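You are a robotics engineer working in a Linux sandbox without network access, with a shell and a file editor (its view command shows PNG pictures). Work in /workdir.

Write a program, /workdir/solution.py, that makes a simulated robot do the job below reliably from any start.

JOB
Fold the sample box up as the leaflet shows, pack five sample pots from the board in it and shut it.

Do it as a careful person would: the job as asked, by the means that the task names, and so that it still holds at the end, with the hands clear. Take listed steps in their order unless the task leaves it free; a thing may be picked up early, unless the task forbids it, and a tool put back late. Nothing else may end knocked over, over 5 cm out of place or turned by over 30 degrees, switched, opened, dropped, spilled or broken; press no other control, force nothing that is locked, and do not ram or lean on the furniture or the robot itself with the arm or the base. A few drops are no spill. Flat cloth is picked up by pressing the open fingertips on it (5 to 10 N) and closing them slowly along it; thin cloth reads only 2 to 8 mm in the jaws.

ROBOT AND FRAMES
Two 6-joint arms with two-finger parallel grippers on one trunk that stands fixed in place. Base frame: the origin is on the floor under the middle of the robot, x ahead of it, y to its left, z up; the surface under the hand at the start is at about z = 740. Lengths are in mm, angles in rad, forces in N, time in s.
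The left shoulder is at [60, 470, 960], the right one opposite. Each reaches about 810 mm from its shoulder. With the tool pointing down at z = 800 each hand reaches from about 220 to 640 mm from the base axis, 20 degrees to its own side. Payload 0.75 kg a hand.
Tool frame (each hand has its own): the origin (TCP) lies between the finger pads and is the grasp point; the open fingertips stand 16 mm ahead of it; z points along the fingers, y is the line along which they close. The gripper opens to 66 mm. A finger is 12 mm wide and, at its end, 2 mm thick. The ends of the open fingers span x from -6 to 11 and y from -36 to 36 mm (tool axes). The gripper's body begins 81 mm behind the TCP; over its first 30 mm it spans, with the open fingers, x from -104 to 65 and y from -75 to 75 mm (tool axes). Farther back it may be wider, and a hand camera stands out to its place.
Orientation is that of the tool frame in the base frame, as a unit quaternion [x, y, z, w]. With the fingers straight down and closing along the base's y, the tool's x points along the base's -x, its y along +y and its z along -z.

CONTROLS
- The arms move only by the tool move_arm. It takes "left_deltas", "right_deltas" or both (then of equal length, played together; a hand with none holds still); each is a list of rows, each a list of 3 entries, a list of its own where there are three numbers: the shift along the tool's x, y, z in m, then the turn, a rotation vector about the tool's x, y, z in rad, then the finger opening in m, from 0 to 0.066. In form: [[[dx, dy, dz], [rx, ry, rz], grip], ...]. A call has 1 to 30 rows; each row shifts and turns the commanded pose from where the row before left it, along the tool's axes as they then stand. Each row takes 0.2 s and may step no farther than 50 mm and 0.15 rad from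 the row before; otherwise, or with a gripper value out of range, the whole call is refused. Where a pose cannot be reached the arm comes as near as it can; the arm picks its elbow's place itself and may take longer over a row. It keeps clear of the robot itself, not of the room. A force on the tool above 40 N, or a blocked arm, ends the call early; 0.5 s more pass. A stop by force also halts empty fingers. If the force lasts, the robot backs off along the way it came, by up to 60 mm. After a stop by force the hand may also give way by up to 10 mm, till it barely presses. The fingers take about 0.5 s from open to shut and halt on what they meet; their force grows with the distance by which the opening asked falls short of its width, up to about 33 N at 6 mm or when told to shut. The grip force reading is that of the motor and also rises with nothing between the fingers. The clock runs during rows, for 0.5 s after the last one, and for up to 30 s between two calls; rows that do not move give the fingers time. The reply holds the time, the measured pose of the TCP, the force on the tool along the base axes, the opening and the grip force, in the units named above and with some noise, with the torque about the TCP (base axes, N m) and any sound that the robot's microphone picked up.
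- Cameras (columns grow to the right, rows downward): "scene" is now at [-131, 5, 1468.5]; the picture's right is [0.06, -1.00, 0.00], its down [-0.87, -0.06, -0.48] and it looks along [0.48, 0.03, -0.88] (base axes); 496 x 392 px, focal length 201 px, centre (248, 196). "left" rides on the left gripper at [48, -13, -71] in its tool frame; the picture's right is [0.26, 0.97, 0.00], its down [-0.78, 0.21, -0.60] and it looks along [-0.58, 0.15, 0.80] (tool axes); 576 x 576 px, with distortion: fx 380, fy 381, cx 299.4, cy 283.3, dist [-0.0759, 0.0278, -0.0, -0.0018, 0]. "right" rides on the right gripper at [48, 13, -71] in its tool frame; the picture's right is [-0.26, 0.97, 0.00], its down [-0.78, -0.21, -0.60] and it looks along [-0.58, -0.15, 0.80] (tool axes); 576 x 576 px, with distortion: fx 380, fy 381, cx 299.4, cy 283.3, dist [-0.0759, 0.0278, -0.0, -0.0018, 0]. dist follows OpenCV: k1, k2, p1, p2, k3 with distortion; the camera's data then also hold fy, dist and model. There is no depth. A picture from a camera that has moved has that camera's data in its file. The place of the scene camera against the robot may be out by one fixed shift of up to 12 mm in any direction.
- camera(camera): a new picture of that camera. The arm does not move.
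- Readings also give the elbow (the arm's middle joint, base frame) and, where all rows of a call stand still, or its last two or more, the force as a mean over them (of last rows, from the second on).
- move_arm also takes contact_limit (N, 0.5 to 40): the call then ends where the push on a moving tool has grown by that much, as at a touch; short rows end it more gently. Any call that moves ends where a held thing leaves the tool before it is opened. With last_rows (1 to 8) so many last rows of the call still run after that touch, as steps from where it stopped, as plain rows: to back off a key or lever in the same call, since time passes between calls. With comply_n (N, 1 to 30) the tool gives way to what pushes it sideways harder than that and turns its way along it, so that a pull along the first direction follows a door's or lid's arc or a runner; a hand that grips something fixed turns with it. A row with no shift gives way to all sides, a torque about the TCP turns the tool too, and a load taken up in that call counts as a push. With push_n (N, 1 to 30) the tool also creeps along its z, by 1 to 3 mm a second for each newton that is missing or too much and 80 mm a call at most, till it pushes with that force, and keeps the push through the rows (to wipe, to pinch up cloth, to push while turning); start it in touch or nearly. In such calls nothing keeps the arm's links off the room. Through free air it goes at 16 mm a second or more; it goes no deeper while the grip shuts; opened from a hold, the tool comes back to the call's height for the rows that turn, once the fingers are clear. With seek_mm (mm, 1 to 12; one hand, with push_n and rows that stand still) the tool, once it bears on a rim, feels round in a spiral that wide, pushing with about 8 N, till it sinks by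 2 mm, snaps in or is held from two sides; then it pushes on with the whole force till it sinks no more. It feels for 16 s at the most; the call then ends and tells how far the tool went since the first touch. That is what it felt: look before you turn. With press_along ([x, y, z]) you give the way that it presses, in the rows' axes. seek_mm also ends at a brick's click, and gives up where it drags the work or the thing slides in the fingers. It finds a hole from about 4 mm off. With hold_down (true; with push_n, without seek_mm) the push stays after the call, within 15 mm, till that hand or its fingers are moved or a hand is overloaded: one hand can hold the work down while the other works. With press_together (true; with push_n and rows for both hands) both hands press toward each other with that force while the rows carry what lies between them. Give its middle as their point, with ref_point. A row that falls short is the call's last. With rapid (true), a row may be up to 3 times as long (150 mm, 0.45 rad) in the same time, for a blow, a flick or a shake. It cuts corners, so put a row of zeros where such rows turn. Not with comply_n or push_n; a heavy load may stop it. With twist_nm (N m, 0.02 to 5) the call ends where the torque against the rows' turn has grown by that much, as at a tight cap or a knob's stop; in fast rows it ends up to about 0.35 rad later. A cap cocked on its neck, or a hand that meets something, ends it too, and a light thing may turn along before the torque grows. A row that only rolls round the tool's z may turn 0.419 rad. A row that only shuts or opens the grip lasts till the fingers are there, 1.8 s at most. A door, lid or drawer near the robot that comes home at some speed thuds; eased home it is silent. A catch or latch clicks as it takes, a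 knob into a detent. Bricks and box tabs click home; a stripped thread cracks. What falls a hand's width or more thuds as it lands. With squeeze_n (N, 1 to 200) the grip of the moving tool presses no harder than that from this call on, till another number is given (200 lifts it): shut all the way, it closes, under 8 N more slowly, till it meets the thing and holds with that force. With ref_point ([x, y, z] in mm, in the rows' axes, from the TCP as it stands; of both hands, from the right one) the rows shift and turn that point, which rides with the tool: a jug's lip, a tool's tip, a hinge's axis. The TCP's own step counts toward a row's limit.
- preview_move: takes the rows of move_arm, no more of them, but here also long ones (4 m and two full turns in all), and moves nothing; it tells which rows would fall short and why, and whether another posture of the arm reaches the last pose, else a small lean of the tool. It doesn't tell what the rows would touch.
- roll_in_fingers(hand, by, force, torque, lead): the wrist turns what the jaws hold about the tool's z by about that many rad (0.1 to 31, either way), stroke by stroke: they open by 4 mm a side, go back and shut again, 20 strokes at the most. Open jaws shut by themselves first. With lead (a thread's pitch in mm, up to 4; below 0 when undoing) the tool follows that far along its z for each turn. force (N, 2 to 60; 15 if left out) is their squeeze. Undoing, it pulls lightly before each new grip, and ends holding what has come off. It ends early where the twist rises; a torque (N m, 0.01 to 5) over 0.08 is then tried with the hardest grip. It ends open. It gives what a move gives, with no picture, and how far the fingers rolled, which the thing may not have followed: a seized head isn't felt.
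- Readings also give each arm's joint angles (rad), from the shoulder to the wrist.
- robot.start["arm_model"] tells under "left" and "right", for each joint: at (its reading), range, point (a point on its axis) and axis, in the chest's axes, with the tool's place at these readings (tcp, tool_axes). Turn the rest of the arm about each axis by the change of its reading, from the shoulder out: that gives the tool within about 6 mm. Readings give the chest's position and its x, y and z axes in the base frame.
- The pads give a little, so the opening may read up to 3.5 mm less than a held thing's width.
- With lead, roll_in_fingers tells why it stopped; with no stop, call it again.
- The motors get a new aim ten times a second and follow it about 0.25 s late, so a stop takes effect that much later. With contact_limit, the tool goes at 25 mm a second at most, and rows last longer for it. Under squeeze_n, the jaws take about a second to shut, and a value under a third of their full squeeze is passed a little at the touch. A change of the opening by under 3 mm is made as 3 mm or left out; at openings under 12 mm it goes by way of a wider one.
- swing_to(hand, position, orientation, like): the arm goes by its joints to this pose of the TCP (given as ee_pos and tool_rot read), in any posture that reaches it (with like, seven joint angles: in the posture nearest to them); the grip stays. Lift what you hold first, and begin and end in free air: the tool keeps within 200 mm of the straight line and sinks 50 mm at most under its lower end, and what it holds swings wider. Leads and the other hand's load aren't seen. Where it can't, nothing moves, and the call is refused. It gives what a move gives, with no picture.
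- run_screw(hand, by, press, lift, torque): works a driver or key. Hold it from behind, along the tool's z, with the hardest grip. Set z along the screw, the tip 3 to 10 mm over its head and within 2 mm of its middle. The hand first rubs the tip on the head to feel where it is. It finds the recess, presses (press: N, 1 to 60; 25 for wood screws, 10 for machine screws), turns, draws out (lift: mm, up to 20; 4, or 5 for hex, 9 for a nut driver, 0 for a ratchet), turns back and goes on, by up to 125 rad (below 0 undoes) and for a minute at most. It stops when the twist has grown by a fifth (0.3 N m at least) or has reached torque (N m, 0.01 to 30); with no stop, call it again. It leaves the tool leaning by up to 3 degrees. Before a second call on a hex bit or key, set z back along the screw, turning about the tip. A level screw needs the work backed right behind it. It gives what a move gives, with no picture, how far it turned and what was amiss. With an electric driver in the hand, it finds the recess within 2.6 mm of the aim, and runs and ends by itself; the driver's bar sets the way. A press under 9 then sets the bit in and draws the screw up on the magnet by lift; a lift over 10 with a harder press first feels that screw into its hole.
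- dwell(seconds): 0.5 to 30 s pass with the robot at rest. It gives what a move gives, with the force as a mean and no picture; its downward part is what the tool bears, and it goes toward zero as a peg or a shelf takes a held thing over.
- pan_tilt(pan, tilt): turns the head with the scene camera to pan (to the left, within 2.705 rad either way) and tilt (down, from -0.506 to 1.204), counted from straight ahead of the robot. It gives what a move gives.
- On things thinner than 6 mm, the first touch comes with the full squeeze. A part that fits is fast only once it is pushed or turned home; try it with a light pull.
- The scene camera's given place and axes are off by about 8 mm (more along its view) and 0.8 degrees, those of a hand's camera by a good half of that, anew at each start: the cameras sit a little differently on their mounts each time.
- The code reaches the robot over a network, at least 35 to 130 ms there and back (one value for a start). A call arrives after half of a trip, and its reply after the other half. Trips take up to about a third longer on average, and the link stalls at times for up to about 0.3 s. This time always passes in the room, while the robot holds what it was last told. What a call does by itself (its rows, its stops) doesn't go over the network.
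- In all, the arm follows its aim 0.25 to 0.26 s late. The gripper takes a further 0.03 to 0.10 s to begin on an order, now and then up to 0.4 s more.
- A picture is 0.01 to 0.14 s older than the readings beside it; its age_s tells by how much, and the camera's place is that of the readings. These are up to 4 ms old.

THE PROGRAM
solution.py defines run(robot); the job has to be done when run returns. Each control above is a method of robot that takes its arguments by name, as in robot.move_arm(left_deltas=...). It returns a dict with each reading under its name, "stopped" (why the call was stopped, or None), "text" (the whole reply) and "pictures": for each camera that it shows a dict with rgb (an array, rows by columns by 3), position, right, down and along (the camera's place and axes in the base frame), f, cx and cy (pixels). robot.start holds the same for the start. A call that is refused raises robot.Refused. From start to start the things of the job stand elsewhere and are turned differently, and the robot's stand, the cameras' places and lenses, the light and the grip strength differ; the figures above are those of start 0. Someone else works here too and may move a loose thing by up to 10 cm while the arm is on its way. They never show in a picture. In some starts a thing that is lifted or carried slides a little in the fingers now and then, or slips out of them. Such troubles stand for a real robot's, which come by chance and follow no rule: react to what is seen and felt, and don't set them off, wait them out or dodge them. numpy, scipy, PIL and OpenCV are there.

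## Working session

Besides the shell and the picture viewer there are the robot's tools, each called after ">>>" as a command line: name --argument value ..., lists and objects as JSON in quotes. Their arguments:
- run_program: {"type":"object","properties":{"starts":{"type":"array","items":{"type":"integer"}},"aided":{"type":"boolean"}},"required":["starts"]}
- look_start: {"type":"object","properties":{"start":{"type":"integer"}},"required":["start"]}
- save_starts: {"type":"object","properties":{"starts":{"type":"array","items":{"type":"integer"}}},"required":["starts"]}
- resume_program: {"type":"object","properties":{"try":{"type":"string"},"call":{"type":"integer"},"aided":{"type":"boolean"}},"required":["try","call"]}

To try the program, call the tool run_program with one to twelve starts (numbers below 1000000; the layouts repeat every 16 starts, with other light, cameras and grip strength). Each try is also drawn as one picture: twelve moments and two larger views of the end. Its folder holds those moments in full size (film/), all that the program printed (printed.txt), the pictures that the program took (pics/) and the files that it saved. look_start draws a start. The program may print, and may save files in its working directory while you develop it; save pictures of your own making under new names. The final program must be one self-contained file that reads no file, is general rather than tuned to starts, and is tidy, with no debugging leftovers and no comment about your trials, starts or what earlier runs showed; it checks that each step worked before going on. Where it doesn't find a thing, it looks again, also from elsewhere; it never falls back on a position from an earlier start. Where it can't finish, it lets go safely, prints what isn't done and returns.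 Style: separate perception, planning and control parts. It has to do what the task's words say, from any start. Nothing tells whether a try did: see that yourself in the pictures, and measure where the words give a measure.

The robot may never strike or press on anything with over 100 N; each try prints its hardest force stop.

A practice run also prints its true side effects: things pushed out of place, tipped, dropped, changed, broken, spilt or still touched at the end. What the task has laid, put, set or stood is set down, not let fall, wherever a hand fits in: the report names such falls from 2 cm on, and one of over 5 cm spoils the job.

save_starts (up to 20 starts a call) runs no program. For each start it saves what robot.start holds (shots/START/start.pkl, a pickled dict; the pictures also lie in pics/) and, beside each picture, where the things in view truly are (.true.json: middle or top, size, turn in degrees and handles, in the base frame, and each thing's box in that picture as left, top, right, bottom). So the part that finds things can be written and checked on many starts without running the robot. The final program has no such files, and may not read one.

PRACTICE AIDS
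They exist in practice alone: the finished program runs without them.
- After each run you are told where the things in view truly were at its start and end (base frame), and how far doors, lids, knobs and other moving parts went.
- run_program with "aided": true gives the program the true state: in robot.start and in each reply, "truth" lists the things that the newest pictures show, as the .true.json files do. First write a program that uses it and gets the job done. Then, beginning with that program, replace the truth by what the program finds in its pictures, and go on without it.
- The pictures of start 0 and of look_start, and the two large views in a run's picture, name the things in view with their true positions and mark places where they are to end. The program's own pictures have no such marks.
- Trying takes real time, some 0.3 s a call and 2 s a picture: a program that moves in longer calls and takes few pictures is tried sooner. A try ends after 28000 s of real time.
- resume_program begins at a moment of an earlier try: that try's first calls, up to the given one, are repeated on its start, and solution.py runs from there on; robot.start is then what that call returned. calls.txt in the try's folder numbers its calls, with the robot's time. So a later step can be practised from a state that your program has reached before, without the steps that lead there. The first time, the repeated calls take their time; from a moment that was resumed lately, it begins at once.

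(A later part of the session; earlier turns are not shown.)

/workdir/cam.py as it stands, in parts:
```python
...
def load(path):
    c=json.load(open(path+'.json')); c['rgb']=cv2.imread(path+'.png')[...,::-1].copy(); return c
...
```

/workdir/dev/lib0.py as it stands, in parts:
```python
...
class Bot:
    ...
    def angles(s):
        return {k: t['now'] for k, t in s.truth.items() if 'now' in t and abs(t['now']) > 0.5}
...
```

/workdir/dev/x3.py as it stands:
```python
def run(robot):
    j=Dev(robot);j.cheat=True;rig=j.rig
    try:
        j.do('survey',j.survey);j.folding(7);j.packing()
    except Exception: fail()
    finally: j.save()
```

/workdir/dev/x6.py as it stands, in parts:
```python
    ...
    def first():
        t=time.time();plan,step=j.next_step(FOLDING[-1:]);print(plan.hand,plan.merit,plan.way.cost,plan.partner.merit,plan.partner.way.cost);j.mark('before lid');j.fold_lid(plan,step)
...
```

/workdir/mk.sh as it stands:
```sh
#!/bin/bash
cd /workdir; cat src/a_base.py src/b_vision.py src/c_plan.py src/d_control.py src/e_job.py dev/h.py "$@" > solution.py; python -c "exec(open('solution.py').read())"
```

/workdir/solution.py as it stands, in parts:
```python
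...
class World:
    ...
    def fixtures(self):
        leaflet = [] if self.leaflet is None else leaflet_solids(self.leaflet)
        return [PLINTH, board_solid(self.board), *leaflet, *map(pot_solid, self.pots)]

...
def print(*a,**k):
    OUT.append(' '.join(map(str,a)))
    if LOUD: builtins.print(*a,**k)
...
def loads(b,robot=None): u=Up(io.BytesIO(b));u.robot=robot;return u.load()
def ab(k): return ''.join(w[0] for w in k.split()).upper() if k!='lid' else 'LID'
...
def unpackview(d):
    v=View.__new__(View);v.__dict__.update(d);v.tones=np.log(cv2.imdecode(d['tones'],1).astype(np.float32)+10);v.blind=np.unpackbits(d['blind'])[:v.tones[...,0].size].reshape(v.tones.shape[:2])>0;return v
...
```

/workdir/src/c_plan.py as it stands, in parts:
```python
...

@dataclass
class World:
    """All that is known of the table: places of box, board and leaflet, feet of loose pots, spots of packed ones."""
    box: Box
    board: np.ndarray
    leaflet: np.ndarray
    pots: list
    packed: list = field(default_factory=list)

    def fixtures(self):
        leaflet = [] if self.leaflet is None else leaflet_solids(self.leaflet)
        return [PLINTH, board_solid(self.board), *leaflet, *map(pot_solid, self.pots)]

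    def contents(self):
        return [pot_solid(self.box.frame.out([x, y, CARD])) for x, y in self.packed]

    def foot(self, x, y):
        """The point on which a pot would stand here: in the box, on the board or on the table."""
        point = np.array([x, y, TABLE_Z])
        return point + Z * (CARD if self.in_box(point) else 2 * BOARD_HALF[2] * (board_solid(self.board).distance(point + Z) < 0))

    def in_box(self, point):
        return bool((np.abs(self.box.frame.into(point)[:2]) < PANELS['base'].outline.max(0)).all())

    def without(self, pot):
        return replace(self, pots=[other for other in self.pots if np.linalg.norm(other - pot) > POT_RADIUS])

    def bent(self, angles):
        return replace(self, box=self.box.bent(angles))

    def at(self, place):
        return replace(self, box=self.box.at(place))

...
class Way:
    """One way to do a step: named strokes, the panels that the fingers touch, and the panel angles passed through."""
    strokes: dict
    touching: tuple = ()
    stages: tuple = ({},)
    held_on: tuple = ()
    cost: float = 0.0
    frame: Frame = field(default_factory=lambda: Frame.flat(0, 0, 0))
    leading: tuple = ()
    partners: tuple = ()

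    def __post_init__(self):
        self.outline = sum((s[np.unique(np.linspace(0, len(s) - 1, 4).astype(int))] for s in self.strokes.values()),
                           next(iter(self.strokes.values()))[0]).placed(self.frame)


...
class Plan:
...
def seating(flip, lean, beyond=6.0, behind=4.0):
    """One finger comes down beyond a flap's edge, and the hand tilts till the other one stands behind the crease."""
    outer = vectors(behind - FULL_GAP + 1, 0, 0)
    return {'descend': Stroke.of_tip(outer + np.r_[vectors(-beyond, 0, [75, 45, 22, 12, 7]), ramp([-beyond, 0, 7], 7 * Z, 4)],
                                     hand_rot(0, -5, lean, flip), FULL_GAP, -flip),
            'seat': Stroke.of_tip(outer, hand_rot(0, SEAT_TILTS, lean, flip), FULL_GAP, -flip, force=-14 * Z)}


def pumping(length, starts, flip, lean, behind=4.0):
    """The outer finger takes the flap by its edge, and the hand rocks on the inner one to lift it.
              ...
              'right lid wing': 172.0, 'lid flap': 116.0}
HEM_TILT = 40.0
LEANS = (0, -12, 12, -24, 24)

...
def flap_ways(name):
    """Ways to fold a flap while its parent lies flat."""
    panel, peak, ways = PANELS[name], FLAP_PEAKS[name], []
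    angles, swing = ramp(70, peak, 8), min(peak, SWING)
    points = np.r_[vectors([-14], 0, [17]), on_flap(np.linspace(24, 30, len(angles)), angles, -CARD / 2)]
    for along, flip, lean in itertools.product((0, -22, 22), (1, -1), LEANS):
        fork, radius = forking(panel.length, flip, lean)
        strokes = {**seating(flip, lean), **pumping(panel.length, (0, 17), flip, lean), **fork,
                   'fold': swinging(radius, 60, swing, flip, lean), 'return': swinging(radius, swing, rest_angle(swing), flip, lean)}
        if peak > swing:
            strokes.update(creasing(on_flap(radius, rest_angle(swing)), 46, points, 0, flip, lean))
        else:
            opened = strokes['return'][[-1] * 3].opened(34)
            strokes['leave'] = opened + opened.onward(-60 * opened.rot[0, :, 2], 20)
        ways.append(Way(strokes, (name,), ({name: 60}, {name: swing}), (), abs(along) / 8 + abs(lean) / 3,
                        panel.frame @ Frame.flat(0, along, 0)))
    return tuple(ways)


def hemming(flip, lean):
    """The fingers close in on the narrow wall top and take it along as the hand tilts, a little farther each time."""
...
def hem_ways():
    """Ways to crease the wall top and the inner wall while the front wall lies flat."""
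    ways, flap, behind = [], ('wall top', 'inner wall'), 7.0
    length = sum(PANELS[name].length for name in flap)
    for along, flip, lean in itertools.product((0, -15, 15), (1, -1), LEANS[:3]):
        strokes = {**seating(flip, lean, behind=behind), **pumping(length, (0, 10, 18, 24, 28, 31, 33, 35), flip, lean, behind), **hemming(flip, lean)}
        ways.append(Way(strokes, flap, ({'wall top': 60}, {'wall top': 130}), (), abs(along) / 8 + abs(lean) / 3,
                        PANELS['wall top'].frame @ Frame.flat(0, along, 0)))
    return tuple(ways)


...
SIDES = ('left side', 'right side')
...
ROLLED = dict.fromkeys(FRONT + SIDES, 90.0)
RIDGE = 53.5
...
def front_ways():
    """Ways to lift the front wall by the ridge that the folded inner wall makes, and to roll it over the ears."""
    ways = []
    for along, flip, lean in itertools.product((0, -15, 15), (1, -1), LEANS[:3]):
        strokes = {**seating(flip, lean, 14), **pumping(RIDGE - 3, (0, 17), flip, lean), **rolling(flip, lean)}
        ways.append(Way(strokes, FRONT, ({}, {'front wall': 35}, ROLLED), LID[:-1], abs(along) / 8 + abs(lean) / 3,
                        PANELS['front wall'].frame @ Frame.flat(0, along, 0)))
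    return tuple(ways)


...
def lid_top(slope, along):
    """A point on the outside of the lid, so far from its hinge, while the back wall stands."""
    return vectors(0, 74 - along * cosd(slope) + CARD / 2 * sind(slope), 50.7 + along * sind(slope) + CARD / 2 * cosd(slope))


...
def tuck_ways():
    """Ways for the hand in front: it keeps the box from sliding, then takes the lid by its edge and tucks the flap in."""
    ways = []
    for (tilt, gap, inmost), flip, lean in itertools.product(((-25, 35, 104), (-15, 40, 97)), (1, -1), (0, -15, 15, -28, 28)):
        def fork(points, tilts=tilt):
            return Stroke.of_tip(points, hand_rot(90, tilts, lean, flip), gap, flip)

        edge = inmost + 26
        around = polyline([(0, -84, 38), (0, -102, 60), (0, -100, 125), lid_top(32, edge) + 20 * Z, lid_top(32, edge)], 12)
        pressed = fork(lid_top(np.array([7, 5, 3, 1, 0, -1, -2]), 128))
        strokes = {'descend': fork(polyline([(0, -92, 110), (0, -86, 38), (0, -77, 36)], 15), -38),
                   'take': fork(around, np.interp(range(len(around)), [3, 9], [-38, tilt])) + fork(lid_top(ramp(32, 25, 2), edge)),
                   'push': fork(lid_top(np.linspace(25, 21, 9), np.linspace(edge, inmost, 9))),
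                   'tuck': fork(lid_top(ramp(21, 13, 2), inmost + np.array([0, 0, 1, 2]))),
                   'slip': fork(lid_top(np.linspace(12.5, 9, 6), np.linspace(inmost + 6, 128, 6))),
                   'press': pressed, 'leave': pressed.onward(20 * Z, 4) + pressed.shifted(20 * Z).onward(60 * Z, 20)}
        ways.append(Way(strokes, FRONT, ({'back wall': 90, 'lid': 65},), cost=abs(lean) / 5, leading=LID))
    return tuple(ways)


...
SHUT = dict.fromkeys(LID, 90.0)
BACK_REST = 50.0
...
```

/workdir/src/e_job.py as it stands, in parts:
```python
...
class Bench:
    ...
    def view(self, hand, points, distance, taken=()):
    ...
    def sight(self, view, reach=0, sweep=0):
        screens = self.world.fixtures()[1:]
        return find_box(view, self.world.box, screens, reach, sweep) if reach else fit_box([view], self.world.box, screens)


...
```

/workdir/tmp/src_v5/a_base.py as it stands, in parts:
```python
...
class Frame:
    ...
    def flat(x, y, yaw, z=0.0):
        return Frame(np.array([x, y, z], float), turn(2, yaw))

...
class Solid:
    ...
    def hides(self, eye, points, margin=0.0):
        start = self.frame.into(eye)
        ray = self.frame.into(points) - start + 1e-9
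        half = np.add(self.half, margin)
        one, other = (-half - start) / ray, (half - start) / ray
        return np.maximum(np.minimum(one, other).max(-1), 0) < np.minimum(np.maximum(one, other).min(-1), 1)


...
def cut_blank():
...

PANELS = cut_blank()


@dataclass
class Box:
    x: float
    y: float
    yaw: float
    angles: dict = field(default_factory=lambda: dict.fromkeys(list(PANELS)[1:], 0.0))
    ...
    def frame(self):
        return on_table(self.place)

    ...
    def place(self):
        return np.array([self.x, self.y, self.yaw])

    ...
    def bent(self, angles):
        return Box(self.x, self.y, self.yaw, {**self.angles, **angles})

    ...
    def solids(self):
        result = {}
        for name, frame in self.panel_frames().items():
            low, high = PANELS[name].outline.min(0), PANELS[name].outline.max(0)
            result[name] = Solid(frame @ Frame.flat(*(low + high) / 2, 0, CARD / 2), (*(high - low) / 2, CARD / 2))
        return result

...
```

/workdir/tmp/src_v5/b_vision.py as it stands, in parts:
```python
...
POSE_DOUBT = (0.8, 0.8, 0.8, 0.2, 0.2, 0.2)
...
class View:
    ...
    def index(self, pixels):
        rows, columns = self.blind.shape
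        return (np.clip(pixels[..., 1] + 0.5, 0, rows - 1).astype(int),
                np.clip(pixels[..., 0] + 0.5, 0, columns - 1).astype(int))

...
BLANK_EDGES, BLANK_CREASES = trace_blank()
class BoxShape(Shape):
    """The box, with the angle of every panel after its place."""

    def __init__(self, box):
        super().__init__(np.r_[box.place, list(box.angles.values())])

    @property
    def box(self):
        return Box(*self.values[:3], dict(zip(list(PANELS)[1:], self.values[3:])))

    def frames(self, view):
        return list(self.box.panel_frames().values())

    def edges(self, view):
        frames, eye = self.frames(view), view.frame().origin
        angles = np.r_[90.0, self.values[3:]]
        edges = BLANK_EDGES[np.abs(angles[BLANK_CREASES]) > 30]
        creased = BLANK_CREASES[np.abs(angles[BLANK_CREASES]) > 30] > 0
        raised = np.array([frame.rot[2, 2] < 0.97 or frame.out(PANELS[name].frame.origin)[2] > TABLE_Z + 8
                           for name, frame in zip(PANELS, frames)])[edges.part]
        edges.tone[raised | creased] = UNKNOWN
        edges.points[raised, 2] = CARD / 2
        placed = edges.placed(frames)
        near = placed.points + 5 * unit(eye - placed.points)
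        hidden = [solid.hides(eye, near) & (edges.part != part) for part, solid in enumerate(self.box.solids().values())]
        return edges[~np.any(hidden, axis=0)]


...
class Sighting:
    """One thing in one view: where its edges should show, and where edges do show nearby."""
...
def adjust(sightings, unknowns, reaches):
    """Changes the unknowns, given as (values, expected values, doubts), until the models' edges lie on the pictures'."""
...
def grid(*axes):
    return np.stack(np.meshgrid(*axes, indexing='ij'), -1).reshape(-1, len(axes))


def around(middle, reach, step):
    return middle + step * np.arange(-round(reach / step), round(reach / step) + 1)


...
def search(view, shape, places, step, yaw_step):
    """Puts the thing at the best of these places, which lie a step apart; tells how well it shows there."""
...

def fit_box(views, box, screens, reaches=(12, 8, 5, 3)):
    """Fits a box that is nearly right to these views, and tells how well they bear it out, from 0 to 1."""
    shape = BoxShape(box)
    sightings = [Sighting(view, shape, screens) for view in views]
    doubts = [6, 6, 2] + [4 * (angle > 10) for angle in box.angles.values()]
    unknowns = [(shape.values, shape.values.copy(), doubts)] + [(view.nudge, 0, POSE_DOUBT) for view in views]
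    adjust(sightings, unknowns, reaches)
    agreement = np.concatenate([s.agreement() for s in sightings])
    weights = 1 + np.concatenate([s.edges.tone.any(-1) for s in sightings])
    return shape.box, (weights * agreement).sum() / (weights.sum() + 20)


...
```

```bash
cd /workdir; cp -r src tmp/src_v6; python - <<'E'
p='src/b_vision.py';s=open(p).read()
s=s.replace('''    """The box, with the angle of every panel after its place."""

    def __init__(self, box):
        super().__init__(np.r_[box.place, list(box.angles.values())])
''','''    """The box, with the angle of every panel after its place. Panels in doubt, and what hangs on them, are left out."""

    def __init__(self, box, in_doubt=()):
        super().__init__(np.r_[box.place, list(box.angles.values())])
        self.shown = np.array([not set(lineage(name)) & set(in_doubt) for name in PANELS])
''')
s=s.replace('''        edges = BLANK_EDGES[np.abs(angles[BLANK_CREASES]) > 30]
        creased = BLANK_CREASES[np.abs(angles[BLANK_CREASES]) > 30] > 0
''','''        marked = (np.abs(angles[BLANK_CREASES]) > 30) & self.shown[BLANK_CREASES] & self.shown[BLANK_EDGES.part]
        edges, creased = BLANK_EDGES[marked], BLANK_CREASES[marked] > 0
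''')
s=s.replace('''        hidden = [solid.hides(eye, near) & (edges.part != part) for part, solid in enumerate(self.box.solids().values())]
''','''        hidden = [solid.hides(eye, near) & (edges.part != part)
                  for part, solid in enumerate(self.box.solids().values()) if self.shown[part]]
''')
i=s.index('def fit_box(')
s=s[:i]+'''def fit_box(view, box, screens, reaches=(12, 8, 5, 3), in_doubt=()):
    """Fits a box that is nearly right to a view, and tells how well the view bears it out, from 0 to 1."""
    shape = BoxShape(box, in_doubt)
    sighting = Sighting(view, shape, screens)
    doubts = [6, 6, 2] + [4 * (angle > 10) for angle in box.angles.values()]
    adjust([sighting], [(shape.values, shape.values.copy(), doubts), (view.nudge, 0, POSE_DOUBT)], reaches)
    agreement = sighting.agreement()
    weights = 1 + sighting.edges.tone.any(-1)
    return shape.box, (weights * agreement).sum() / (weights.sum() + 20)


def find_box(view, box, screens, reach, sweep, in_doubt=()):
    """Looks for the box within so many mm and degrees of its last place, and for the angles of the panels in doubt."""
    shape = BoxShape(box, in_doubt)
    step = np.linalg.norm(view.frame().origin - box.frame.origin) / 60
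    yaw_step = step / 2.5
    search(view, shape, grid(around(box.x, reach, step), around(box.y, reach, step), around(box.yaw, sweep, yaw_step)), step, yaw_step)
    box, share = fit_box(view, shape.box, screens, (6, 4, 3), in_doubt)
    for number, name in enumerate(in_doubt, 1):
        box = find_angle(view, box, name, screens, in_doubt[number:])
        box, share = fit_box(view, box, screens, (4, 3), in_doubt[number:])
    return box, share


def find_angle(view, box, name, screens, in_doubt):
    """Turns a panel to the angle that the view bears out best; where it tells little, the panel stays as it is held to be."""
    def support(angle):
        sighting = Sighting(view, BoxShape(box.bent({name: angle}), in_doubt), screens)
        agreement = sighting.agreement()
        moving = np.array([name in lineage(other) for other in PANELS])[sighting.edges.part]
        return (agreement[moving] - ALPHA).sum() - BETA * min(abs(angle - box.angles[name]) / 30, 1)

    return box.bent({name: max(np.arange(0, 125, min(3.0, 300 / PANELS[name].length)), key=support)})
ALPHA,BETA=0.5,3
'''
open(p,'w').write(s)
p='src/a_base.py';s=open(p).read()
s=s.replace('''PANELS = cut_blank()

''','''PANELS = cut_blank()


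def lineage(name):
    """A panel and those that it hangs on."""
    return [name] + lineage(PANELS[name].parent) if name else []

''')
open(p,'w').write(s)
E
sed -i 's/fit_box(\[view\], self.world.box, screens)/fit_box(view, self.world.box, screens)/' src/e_job.py
./mk.sh dev/x3.py; cat tmp/why.py | head; cat > tmp/s1.py <<'E'
exec(open('solution.py').read());print=builtins.print
rng=np.random.default_rng(0)
L=[]
for f in sorted(glob.glob('runs/*/looks.pkl')):
    for b in pickle.load(open(f,'rb')):
        try: d=loads(b)
        except Exception as e: continue
        if d['reach'] and d['truth'] is not None: L.append((f[5:15],d))
print(len(L))
for f,d in L:
    v=unpackview(d['views'][0]);t=d['truth'];w=d['world']
    if v.camera=='scene': continue
    out=[]
    names=[n for n in t.angles if n not in('wall top','inner wall')]
    t0=time.time()
    for n in names:
        if 'ear' in n and (t.angles[PANELS[n].parent]<50 or t.angles['front wall']>50): continue
        if t.angles[n]<5 and rng.random()<.7: continue
        b=w.box.bent({k:a+(rng.normal()*2 if a>10 else 0) for k,a in t.angles.items()}).bent({n:85. if t.angles[n]<40 else 0.})
        v.nudge[:]=0
        r,sh=find_box(v,b,w.fixtures()[1:],30,10,(n,))
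        e=r.angles[n]-t.angles[n]
        out.append(f'{ab(n)}{t.angles[n]:.0f}{e:+.0f}' if abs(e)>5 else '.')
    print(f,d['n'],f'{sh:.2f}',' '.join(out),f'{(time.time()-t0)/len(out):.1f}s')
E
timeout 560 python tmp/s1.py
```

```text
exec(open("tmp/p1.py").read().rsplit("if __name__",1)[0]);exec(open('tmp/plot.py').read())
def why(way,hand,w):
    path=way.outline.placed(w.box.frame);q=solve_arm(hand,path.tcp,path.rot);balls=Arm(hand,q).balls(way.outline.gap)
    print(' joint',joint_room(hand,q).min().round(),'rim',round(min(99,rim_room(w,way.stages))),'jump',np.abs(np.diff(q,axis=0)).max().round(1),'edge',np.round(min(-TABLE.distance(path.tip[path.tip[:,2]<745]),default=99)))
    names=['plinth','board']+(['sheet','plate'] if w.leaflet is not None else [])+['pot']*len(w.pots)
    for st in way.stages:
        ww=w.bent(st);S=list(zip(names,ww.fixtures()))+[('packed',s) for s in ww.contents()]+list(ww.box.raised_solids().items());o=[]
        for n,s in S:
            c=s.distance(balls)-BALL_RADII;c=np.where(ON_FINGER,np.inf if n in way.touching else 3*(c-FINGER_MARGIN),c-BODY_MARGIN)
            if c.min()<8: i,k=np.unravel_index(c.argmin(),c.shape);o.append(f'{n} {c.min():.0f} row{i} ball{HAND_BALLS[k,:3].astype(int) if k<len(HAND_BALLS) else "fore"}')Traceback (most recent call last):
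  File "/workdir/tmp/s1.py", line 8, in <module>
    if d['reach'] and d['truth'] is not None: L.append((f[5:15],d))
       ~^^^^^^^^^
KeyError: 'reach'
```

```bash
cd /workdir; sed -i "s/if d\['reach'\] and/if d.get('reach') and/" tmp/s1.py; timeout 560 python tmp/s1.py
```

```text
89
036_start7 107 0.80 . RFE68-68 . . . . . 0.8s
036_start7 118 0.85 . . . . . . 0.8s
036_start7 131 0.25 RS74-47 RFE67-64 RBE73-67 BW-0+111 LID-0+12 LF0+18 LS77-59 LFE16+96 . 0.8s
036_start7 137 0.88 . . . . . . . . LLW0+84 0.8s
036_start7 149 0.14 RS74-74 RFE67+53 RBE73-73 FW0+14 LS77-74 . LBE10-10 0.7s
036_start7 155 0.88 . . . . . LFE14+86 . . 0.8s
036_start7 166 0.88 . . RBE73-5 . . . . . . . 0.8s
036_start7 201 0.79 . RFE67+57 RBE73-70 BW-0+6 . RLW0+15 . . . 0.7s
036_start7 238 0.82 . RFE67+24 RBE73-70 . . RLW0+15 LS76+37 . . LLW0+11 0.7s
038_start7 136 0.84 . . . . . . . 0.8s
038_start7 153 0.88 . . . . . . . 0.8s
038_start7 164 0.91 . . . . . . 0.8s
038_start7 202 0.76 . . RBE73-62 . LF0+58 . . . 0.7s
039_start7 212 0.91 . . . . . . . . . . 0.8s
039_start7 250 0.91 . . . . . . . . 0.8s
040_start7 222 0.90 . . . RLW0+86 . . . 0.8s
041_start7 279 0.77 . . RBE72-45 . . . . 0.8s
042_start7 278 0.69 . FW65-13 . . 0.8s
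045_start7 68 0.94 . . . . 0.7s
045_start7 107 0.85 . . . . . . 0.7s
045_start7 124 0.86 . RFE71-71 . . . . . . 0.8s
045_start7 142 0.86 RS67+29 RFE70-70 . . LFE69+27 0.7s
045_start7 159 0.82 . . LF0+6 . . . . 0.8s
045_start7 176 0.90 . . . . . LS76+7 . . 0.8s
045_start7 186 0.83 . . RBE71+12 . . LS75-51 LFE68-68 . . 0.8s
045_start7 224 0.86 . . . . . . 0.9s
047_start0 44 0.43 RS0+73 LLW0+84 0.7s
047_start7 67 0.93 . LS85+35 0.7s
047_start7 100 0.86 . . . LS85+34 . 0.8s
047_start7 119 0.87 . RFE85+26 . . . LS85+34 0.8s
047_start7 139 0.87 . RFE85-85 . . 0.8s
047_start7 158 0.87 . RFE84+10 . . . LFE85-69 0.8s
047_start7 177 0.90 . . . . . . . . 0.8s
047_start7 187 0.90 . RFE84+7 . . . . . . . 0.8s
047_start7 227 0.84 . RFE84+8 . . . . . . 0.8s
047_start9 46 0.94 . . . 0.6s
047_start9 77 0.92 . . . . 0.7s
047_start9 87 0.95 . . . . . 0.7s
047_start9 124 0.88 . . . LBE-10+10 . 0.7s
047_start9 143 0.88 . RFE86+12 . . . . LFE-10+107 0.7s
047_start9 163 0.93 . . . . . LBE-10+10 0.7s
047_start9 182 0.92 . . . . . . LBE-10+13 . 0.7s
047_start9 201 0.91 . RFE86+12 . . . . . . . . 0.7s
047_start9 211 0.89 . . . . LFE83+8 . 0.7s
047_start9 247 0.91 . . . . . . . 0.7s
047_start9 258 0.89 . . . . . . . 0.7s
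048_start7 236 0.94 . . . . . . . 0.7s
048_start7 245 0.84 . RFE84+7 . FW0+23 . . LFE84+7 . 0.7s
048_start7 290 0.79 . . . 0.7s
050_start7 224 0.82 . RFE84+6 . LF0+6 . . . . 0.8s
050_start7 265 0.84 . . . . 0.8s
051_start7 220 0.85 . RFE84+6 . . . . . . 0.8s
051_start7 229 0.94 . . . . . . . 0.9s
051_start7 238 0.89 . RFE84+6 . . . . 0.9s
052_start7 76 0.28 RS85-65 RFE84-78 RBE83-58 BW-0+114 LID0+29 LF0+30 LS86-86 LFE84-67 LBE87-87 LLW0+23 0.7s
052_start7 83 0.56 . RFE84+9 . LS86-86 LFE84-84 LBE87-87 LLW0+26 0.7s
052_start7 86 0.69 . RFE84-78 RBE83-5 BW-0+80 LS86-86 LFE84-84 LBE87-87 0.6s
053_start7 249 0.89 . . . . . . . . . 0.8s
053_start7 291 0.88 . . . 0.8s
055_start7 220 0.87 . RFE84+6 . . . . . . . . 0.9s
055_start7 229 0.91 . . . . . . . . . 0.8s
055_start7 238 0.87 . RFE84+6 . . . . . 0.8s
055_start7 249 0.86 . . . . . . . 0.8s
056_start7 229 0.89 . RFE84+6 . . . . . 0.8s
056_start7 238 0.94 . . . RLW0+6 . . . 0.8s
056_start7 247 0.91 . RFE84+6 . . . . 0.7s
056_start7 258 0.92 RS85+17 . RBE83-83 . . . . . . 0.7s
056_start7 299 0.88 . . . 0.8s
058_start7 230 0.87 . RFE84+5 . LF0+6 . LFE84+6 . 0.8s
059_start7 229 0.86 . RFE84+6 . . . . . 0.8s
062_start7 237 0.86 RS80+29 RFE84+7 . FW-0+6 . . LFE84+7 . . 0.8s
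062_start7 246 0.93 . . . . LF0+6 . . . 0.8s
062_start7 255 0.90 . RFE84+6 . . . . . 0.8s
062_start7 266 0.88 . . . . . . . . LBE87-84 . 0.8s
063_start7 307 0.86 . . . . 0.8s
064_start7 319 0.78 . FW52-41 . . 0.8s
066_start7 309 0.79 . FW90-12 . . 0.8s
067_start7 322 0.79 . FW89-9 . RLW-0+6 LS89-13 0.8s
069_start7 322 0.83 . . . 0.8s
072_start7 358 0.76 RS89+21 FW89+9 . RLW100+9 . . 0.8s
072_start7 369 0.84 . . . . . 0.8s
072_start7 407 0.70 . FW89+15 RLW100+11 LF67-30 . 0.8s
072_start7 445 0.70 . FW89+13 RLW99+11 LF67-36 . . 0.8s
073_start7 456 0.64 . FW89-8 RLW99+13 LF67-7 . LLW100+7 0.8s
073_start7 476 0.69 . . . RLW99+13 LF63-63 LS90+9 LLW90+24 0.8s
081_start7 573 0.73 . FW89+12 . . . LF63+39 LS90-69 LLW90+14 0.8s
```

```bash
cd /workdir; python - <<'E'
p='src/b_vision.py';s=open(p).read()
i=s.index('def find_box(')
s=s[:i]+'''def find_box(view, box, screens, reach, sweep, in_doubt=()):
    """Looks for the box, in the shape that it is held to have, within so many mm and degrees of its last place."""
    shape = BoxShape(box, in_doubt)
    step = np.linalg.norm(view.frame().origin - box.frame.origin) / 60
    yaw_step = step / 2.5
    search(view, shape, grid(around(box.x, reach, step), around(box.y, reach, step), around(box.yaw, sweep, yaw_step)), step, yaw_step)
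    return fit_box(view, shape.box, screens, (6, 4, 3), in_doubt)


def find_angles(sights, screens, in_doubt):
    """The angles of the panels in doubt, from views that are each given with the box as it was found in them."""
    def support(name, angle, rest):
        total = 0.0
        for view, box in sights:
            sighting = Sighting(view, BoxShape(box.bent({**angles, name: angle}), rest), screens)
            agreement = sighting.agreement()
            total += (agreement[np.array([name in lineage(other) for other in PANELS])[sighting.edges.part]] - 0.6).sum()
        return total

    angles = {}
    for number, name in enumerate(in_doubt, 1):
        tried = np.arange(0, 115, min(3.0, 300 / PANELS[name].length))
        angles[name] = max(tried, key=lambda angle: support(name, angle, in_doubt[number:]))
    return angles
'''
open(p,'w').write(s)

p='src/c_plan.py';s=open(p).read()
s=s.replace("pressed = fork(lid_top(np.array([7, 5, 3, 1, 0, -1, -2]), 128))","pressed = fork(lid_top(np.array([7, 5, 3.5, 2, 1, 0.5]), 128))")
s=s.replace('''    partners: tuple = ()

''','''    partners: tuple = ()
    lifts: tuple = ()

''')
s=s.replace('''        strokes = {**seating(flip, lean), **pumping(panel.length, (0, 17), flip, lean), **fork,''','''        strokes = {**seating(flip, lean), **pumping(panel.length, FLAP_LIFTS, flip, lean), **fork,''')
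s=s.replace('''                        panel.frame @ Frame.flat(0, along, 0)))
    return tuple(ways)


def hemming''','''                        panel.frame @ Frame.flat(0, along, 0), lifts=FLAP_LIFTS))
    return tuple(ways)


def hemming''')
s=s.replace("**pumping(length, (0, 10, 18, 24, 28, 31, 33, 35), flip, lean, behind)","**pumping(length, HEM_LIFTS, flip, lean, behind)")
s=s.replace("PANELS['wall top'].frame @ Frame.flat(0, along, 0)))","PANELS['wall top'].frame @ Frame.flat(0, along, 0), lifts=HEM_LIFTS))")
s=s.replace("**pumping(RIDGE - 3, (0, 17), flip, lean)","**pumping(RIDGE - 3, FLAP_LIFTS, flip, lean)")
s=s.replace("PANELS['front wall'].frame @ Frame.flat(0, along, 0)))","PANELS['front wall'].frame @ Frame.flat(0, along, 0), lifts=FLAP_LIFTS))")
s=s.replace("HEM_TILT = 40.0\n","FLAP_LIFTS, HEM_LIFTS, HEM_TILT = (0, 17), (0, 10, 18, 24, 28, 31, 33, 35), 40.0\n")
i=s.index('@dataclass\nclass Step');j=s.index('# ====',i)
s=s[:i]+'''@dataclass
class Step:
    """A step of the folding: its panels, the angles at which it leaves them, and the least that will do for the first."""
    name: str
    kind: str
    panels: tuple
    result: dict
    least: float

    @property
    def ways(self):
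        for_panel = {'flap': flap_ways, 'ear': ear_ways, 'wall': wall_ways}
        if self.kind in for_panel:
            return for_panel[self.kind](self.panels[0])
        return {'hem': hem_ways, 'front': front_ways, 'back': back_ways, 'lid': lid_ways}[self.kind]()


def flap_step(name, angle):
    return Step(name, 'flap', (name,), {name: angle}, angle - 15)


FOLDING = [[flap_step(name, 86.0) for name in SIDES],
           [Step(name, 'ear', (name,), {name: 85.0, PANELS[name].parent: 77.0}, 70) for name in PANELS if 'ear' in name],
           [Step('wall top', 'hem', ('wall top',), {'wall top': 62.0, 'inner wall': 30.0}, 45)],
           [Step(f'{name} upright', 'wall', (name,), {name: 85.0}, 78) for name in SIDES],
           [Step('front wall', 'front', ('front wall',), ROLLED, 80)],
           [flap_step('left lid wing', 98.0), flap_step('right lid wing', 98.0), flap_step('lid flap', 66.0)],
           [Step('back wall', 'back', ('back wall', 'lid'), {'back wall': BACK_REST - 5, 'lid': 1.0}, 30)]]
CLOSING = [[Step('lid', 'lid', ('lid', 'back wall', 'lid flap'), SHUT, 82)]]


'''+s[j:]
open(p,'w').write(s)
E
cat tmp/p3.py; cat tmp/p1.py; grep -n "SOUND" runs/069_start7/out.txt | head -3; sed -n '/^resume/,$p' runs/047_start9/out.txt | head -0; grep -v "fit" runs/047_start9/out.txt | cut -c1-110 | head -70
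```

```text
exec(open('tmp/p1.py').read().split("if __name__")[0])
def simulate(s,verbose=True):
    w=world(s);todo=[list(g) for g in FOLDING];out=[];t0=time.time();moved=False
    while todo:
        plans=[(choose(st.ways,w,AMPLE-5),st) for st in todo[0]]
        ok=[(p,st) for p,st in plans if p and (p.merit>=GOOD_ROOM or moved)]
        if ok:
            p,st=max(ok,key=lambda e:e[0].merit);w=w.bent(st.result);todo[0].remove(st);moved=False
            out.append(f"{''.join(x[0] for x in st.name.split()).upper()}{p.hand[0]}{p.merit:.0f}")
            if not todo[0]: todo.pop(0)
            continue
        if moved: out.append('STUCK');break
        path=plan_station(w,todo);moved=True
        if path is None: out.append('NOSTATION '+todo[0][0].name);break
        legs=''
        while len(path)>1:
            p,part=plan_slide(w,path)
            if not p: legs+='X';break
            legs+=p.hand[0];w=w.at(part[-1]);path=path[len(part)-1:]
        out.append(f"->({w.box.x:.0f},{w.box.y:.0f},{wrap(w.box.yaw):.0f}){legs}")
    print(s,' '.join(out),f'{time.time()-t0:.0f}s',flush=True)
if __name__=='__main__':
    for s in eval(sys.argv[1]): simulate(s)
import sys,time,pickle,glob,os;sys.path.insert(0,".")
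exec("".join(open(f).read() for f in sorted(glob.glob("src/*.py"))+["dev/h.py"]));LOUD=True
np.set_printoptions(precision=1,suppress=True,linewidth=220)
LAY={0:((409,206,-19),(406,-205,165),(708,427,-76)),1:((315,136,-98),(330,-199,145),(676,545,-96)),2:((295,114,-119),(416,-249,178),(566,495,-96)),3:((341,211,-88),(363,-107,33),(662,630,-77)),4:((350,170,-4),(315,-234,143),(640,505,-81)),5:((301,221,27),(315,-125,27),(699,527,-90)),6:((370,232,-65),(452,-57,191),(797,637,-88)),7:((404,277,-96),(434,-72,242),(731,660,-104)),8:((294,197,-63),(433,-136,-59),(639,567,-77)),9:((344,172,-68),(388,-141,200),(719,583,-94)),10:((326,103,-29),(395,-186,-57),(667,433,-78)),11:((327,128,-80),(329,-161,64),(562,531,-85)),12:((336,204,-102),(472,-112,147),(714,558,-84)),13:((304,292,-96),(328,-103,153),(552,618,-98)),14:((338,290,-123),(374,-125,-82),(632,615,-95)),15:((381,261,-51),(479,-145,147),(760,600,-85))}
def world(s):
    b,bo,lf=LAY[s];F=on_table(bo)
    return World(Box(*b),np.array(bo,float),np.array(lf,float),[F.out([x,y,9]) for x,y in ((-40,-85),(-40,0),(-40,85),(40,43),(40,-43))])
if __name__=='__main__':
  t=time.time();flap_ways('left side');print(time.time()-t)
  for s in LAY:
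    w=world(s);t=time.time();o=[]
    for n in ('left side','right side'):
        p=choose(flap_ways(n),w);o.append(p and (p.hand,round(p.merit),p.way.cost))
    print(s,o,round(time.time()-t,2))
3:   SOUND 303 ['heard: click, click'] ['heard']
== survey call 35 t 117 344,172,-68 
   station [364.4 173.  -67.9] | 344,172,-68 
   held 0.0 | 344,172,-68 
== before left side call 46 t 146 367,166,-68 
  plan left side left 1 4.0
   seat -2.5 | 367,166,-68 
   rock 48.6 46.4 40.5 | 367,168,-69 LS:41
   rock 44.5 43.2 37.8 | 368,165,-69 LS:60
   shut 2.2 | 370,167,-68 LS:57
   crease [-56.  -0.   3.] err [-5.7  1.9  4.3] F [-4.  1. 23.] 25.3 | 368,168,-69 LS:142 LFE:-10 LBE:-10
   peak | 368,167,-69 LS:148 LFE:-28 LBE:-28
== left side call 77 t 220 369,165,-69 LS:87 LFE:-10 LBE:-10
   station [454.6 240.5 -98.4] | 369,165,-69 
   held 1.9 | 369,165,-69 
== before right side call 87 t 243 458,240,-99 
  plan right side left 16 4.0
   seat -1.5 | 458,240,-99 
   rock 54.1 37.1 40.5 | 458,240,-99 RS:5
   rock 46.1 45.1 40.5 | 458,243,-99 RS:43
   rock 45.1 44.8 37.8 | 458,245,-100 RS:56
   shut 2.6 | 456,245,-99 
   crease [56.  0.  3.] err [ 6.7 -1.1  5.2] F [ 1. -5. 17.] 24.3 | 457,239,-99 RS:142 RFE:-10 RBE:-10
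   peak | 457,239,-99 RS:143 RFE:-16 RBE:-16
== right side call 124 t 333 457,243,-100 RS:85 RFE:-3 RBE:-3
  plan right front ear left 20 0.0
   swept 2.2 | 460,233,-103 RS:88 RFE:48
   back | 463,240,-103 RS:85 RFE:25
   swept 1.9 | 465,235,-106 RS:89 RFE:104
   back | 461,240,-105 RS:85 RFE:59
   swept 5.4 | 461,238,-106 RS:76 RFE:146
   back | 459,242,-105 RS:72 RFE:86
== right front ear call 143 t 387 459,242,-105 
  plan right back ear left 20 0.0
   swept 2.9 | 460,238,-105 RS:92 RBE:62
   back | 464,248,-108 RS:85 RBE:33
   swept 2.2 | 464,246,-108 RS:92 RBE:115
   back | 462,249,-109 RS:85 RBE:66
   swept 4.5 | 458,245,-105 RS:76 RBE:146
   back | 448,241,-106 RS:75 RBE:86
== right back ear call 163 t 451 448,241,-106 
  plan left front ear left 20 0.0
   swept 2.2 | 448,245,-106 LS:92 LFE:56
   back | 449,238,-106 LS:87 LFE:30
   swept 2.6 | 449,240,-105 LS:89 LFE:104
   back | 448,237,-106 LS:87 LFE:59
   swept 2.9 | 446,238,-105 LS:80 LFE:143
   back | 450,239,-106 LS:77 LFE:84
== left front ear call 182 t 506 450,239,-106 
  plan left back ear left 20 0.0
   swept 1.9 | 450,241,-106 LS:92 LBE:55
   back | 447,231,-104 LS:87 LBE:29
   swept 1.9 | 444,235,-106 LS:90 LBE:109
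   back | 444,231,-104 LS:87 LBE:62
   swept 2.2 | 442,233,-106 LS:83 LBE:146
   back | 446,232,-105 LS:79 LBE:86
== left back ear call 201 t 561 446,232,-105 
   station [ 531.2  247.6 -144.4] | 446,232,-105 
   held 1.9 | 446,231,-105 
== before inner wall call 211 t 584 533,243,-145 
  plan inner wall left 8 4.0
   seat -2.0 | 533,243,-145 
   rock 47.4 44.8 36.7 | 533,243,-145 WT:3 IW:38
   rock 43.8 42.6 35.6 | 534,243,-145 IW:53
   rock 40.3 38.4 33.9 | 535,242,-145 IW:64
   shut 2.2 | 536,244,-145 WT:6 IW:52
   crease [ -0. -84.   3.] err [-2.4 -1.6  0.9] F [-3.  4. 13.] 17.0 | 533,246,-145 WT:15 IW:155
   peak | 533,246,-145 
== inner wall call 247 t 672 531,245,-145 WT:5 IW:92
   station [ 452.2  367.9 -194.5] | 531,245,-145 
   held 1.9 | 531,245,-145 RS:72
```

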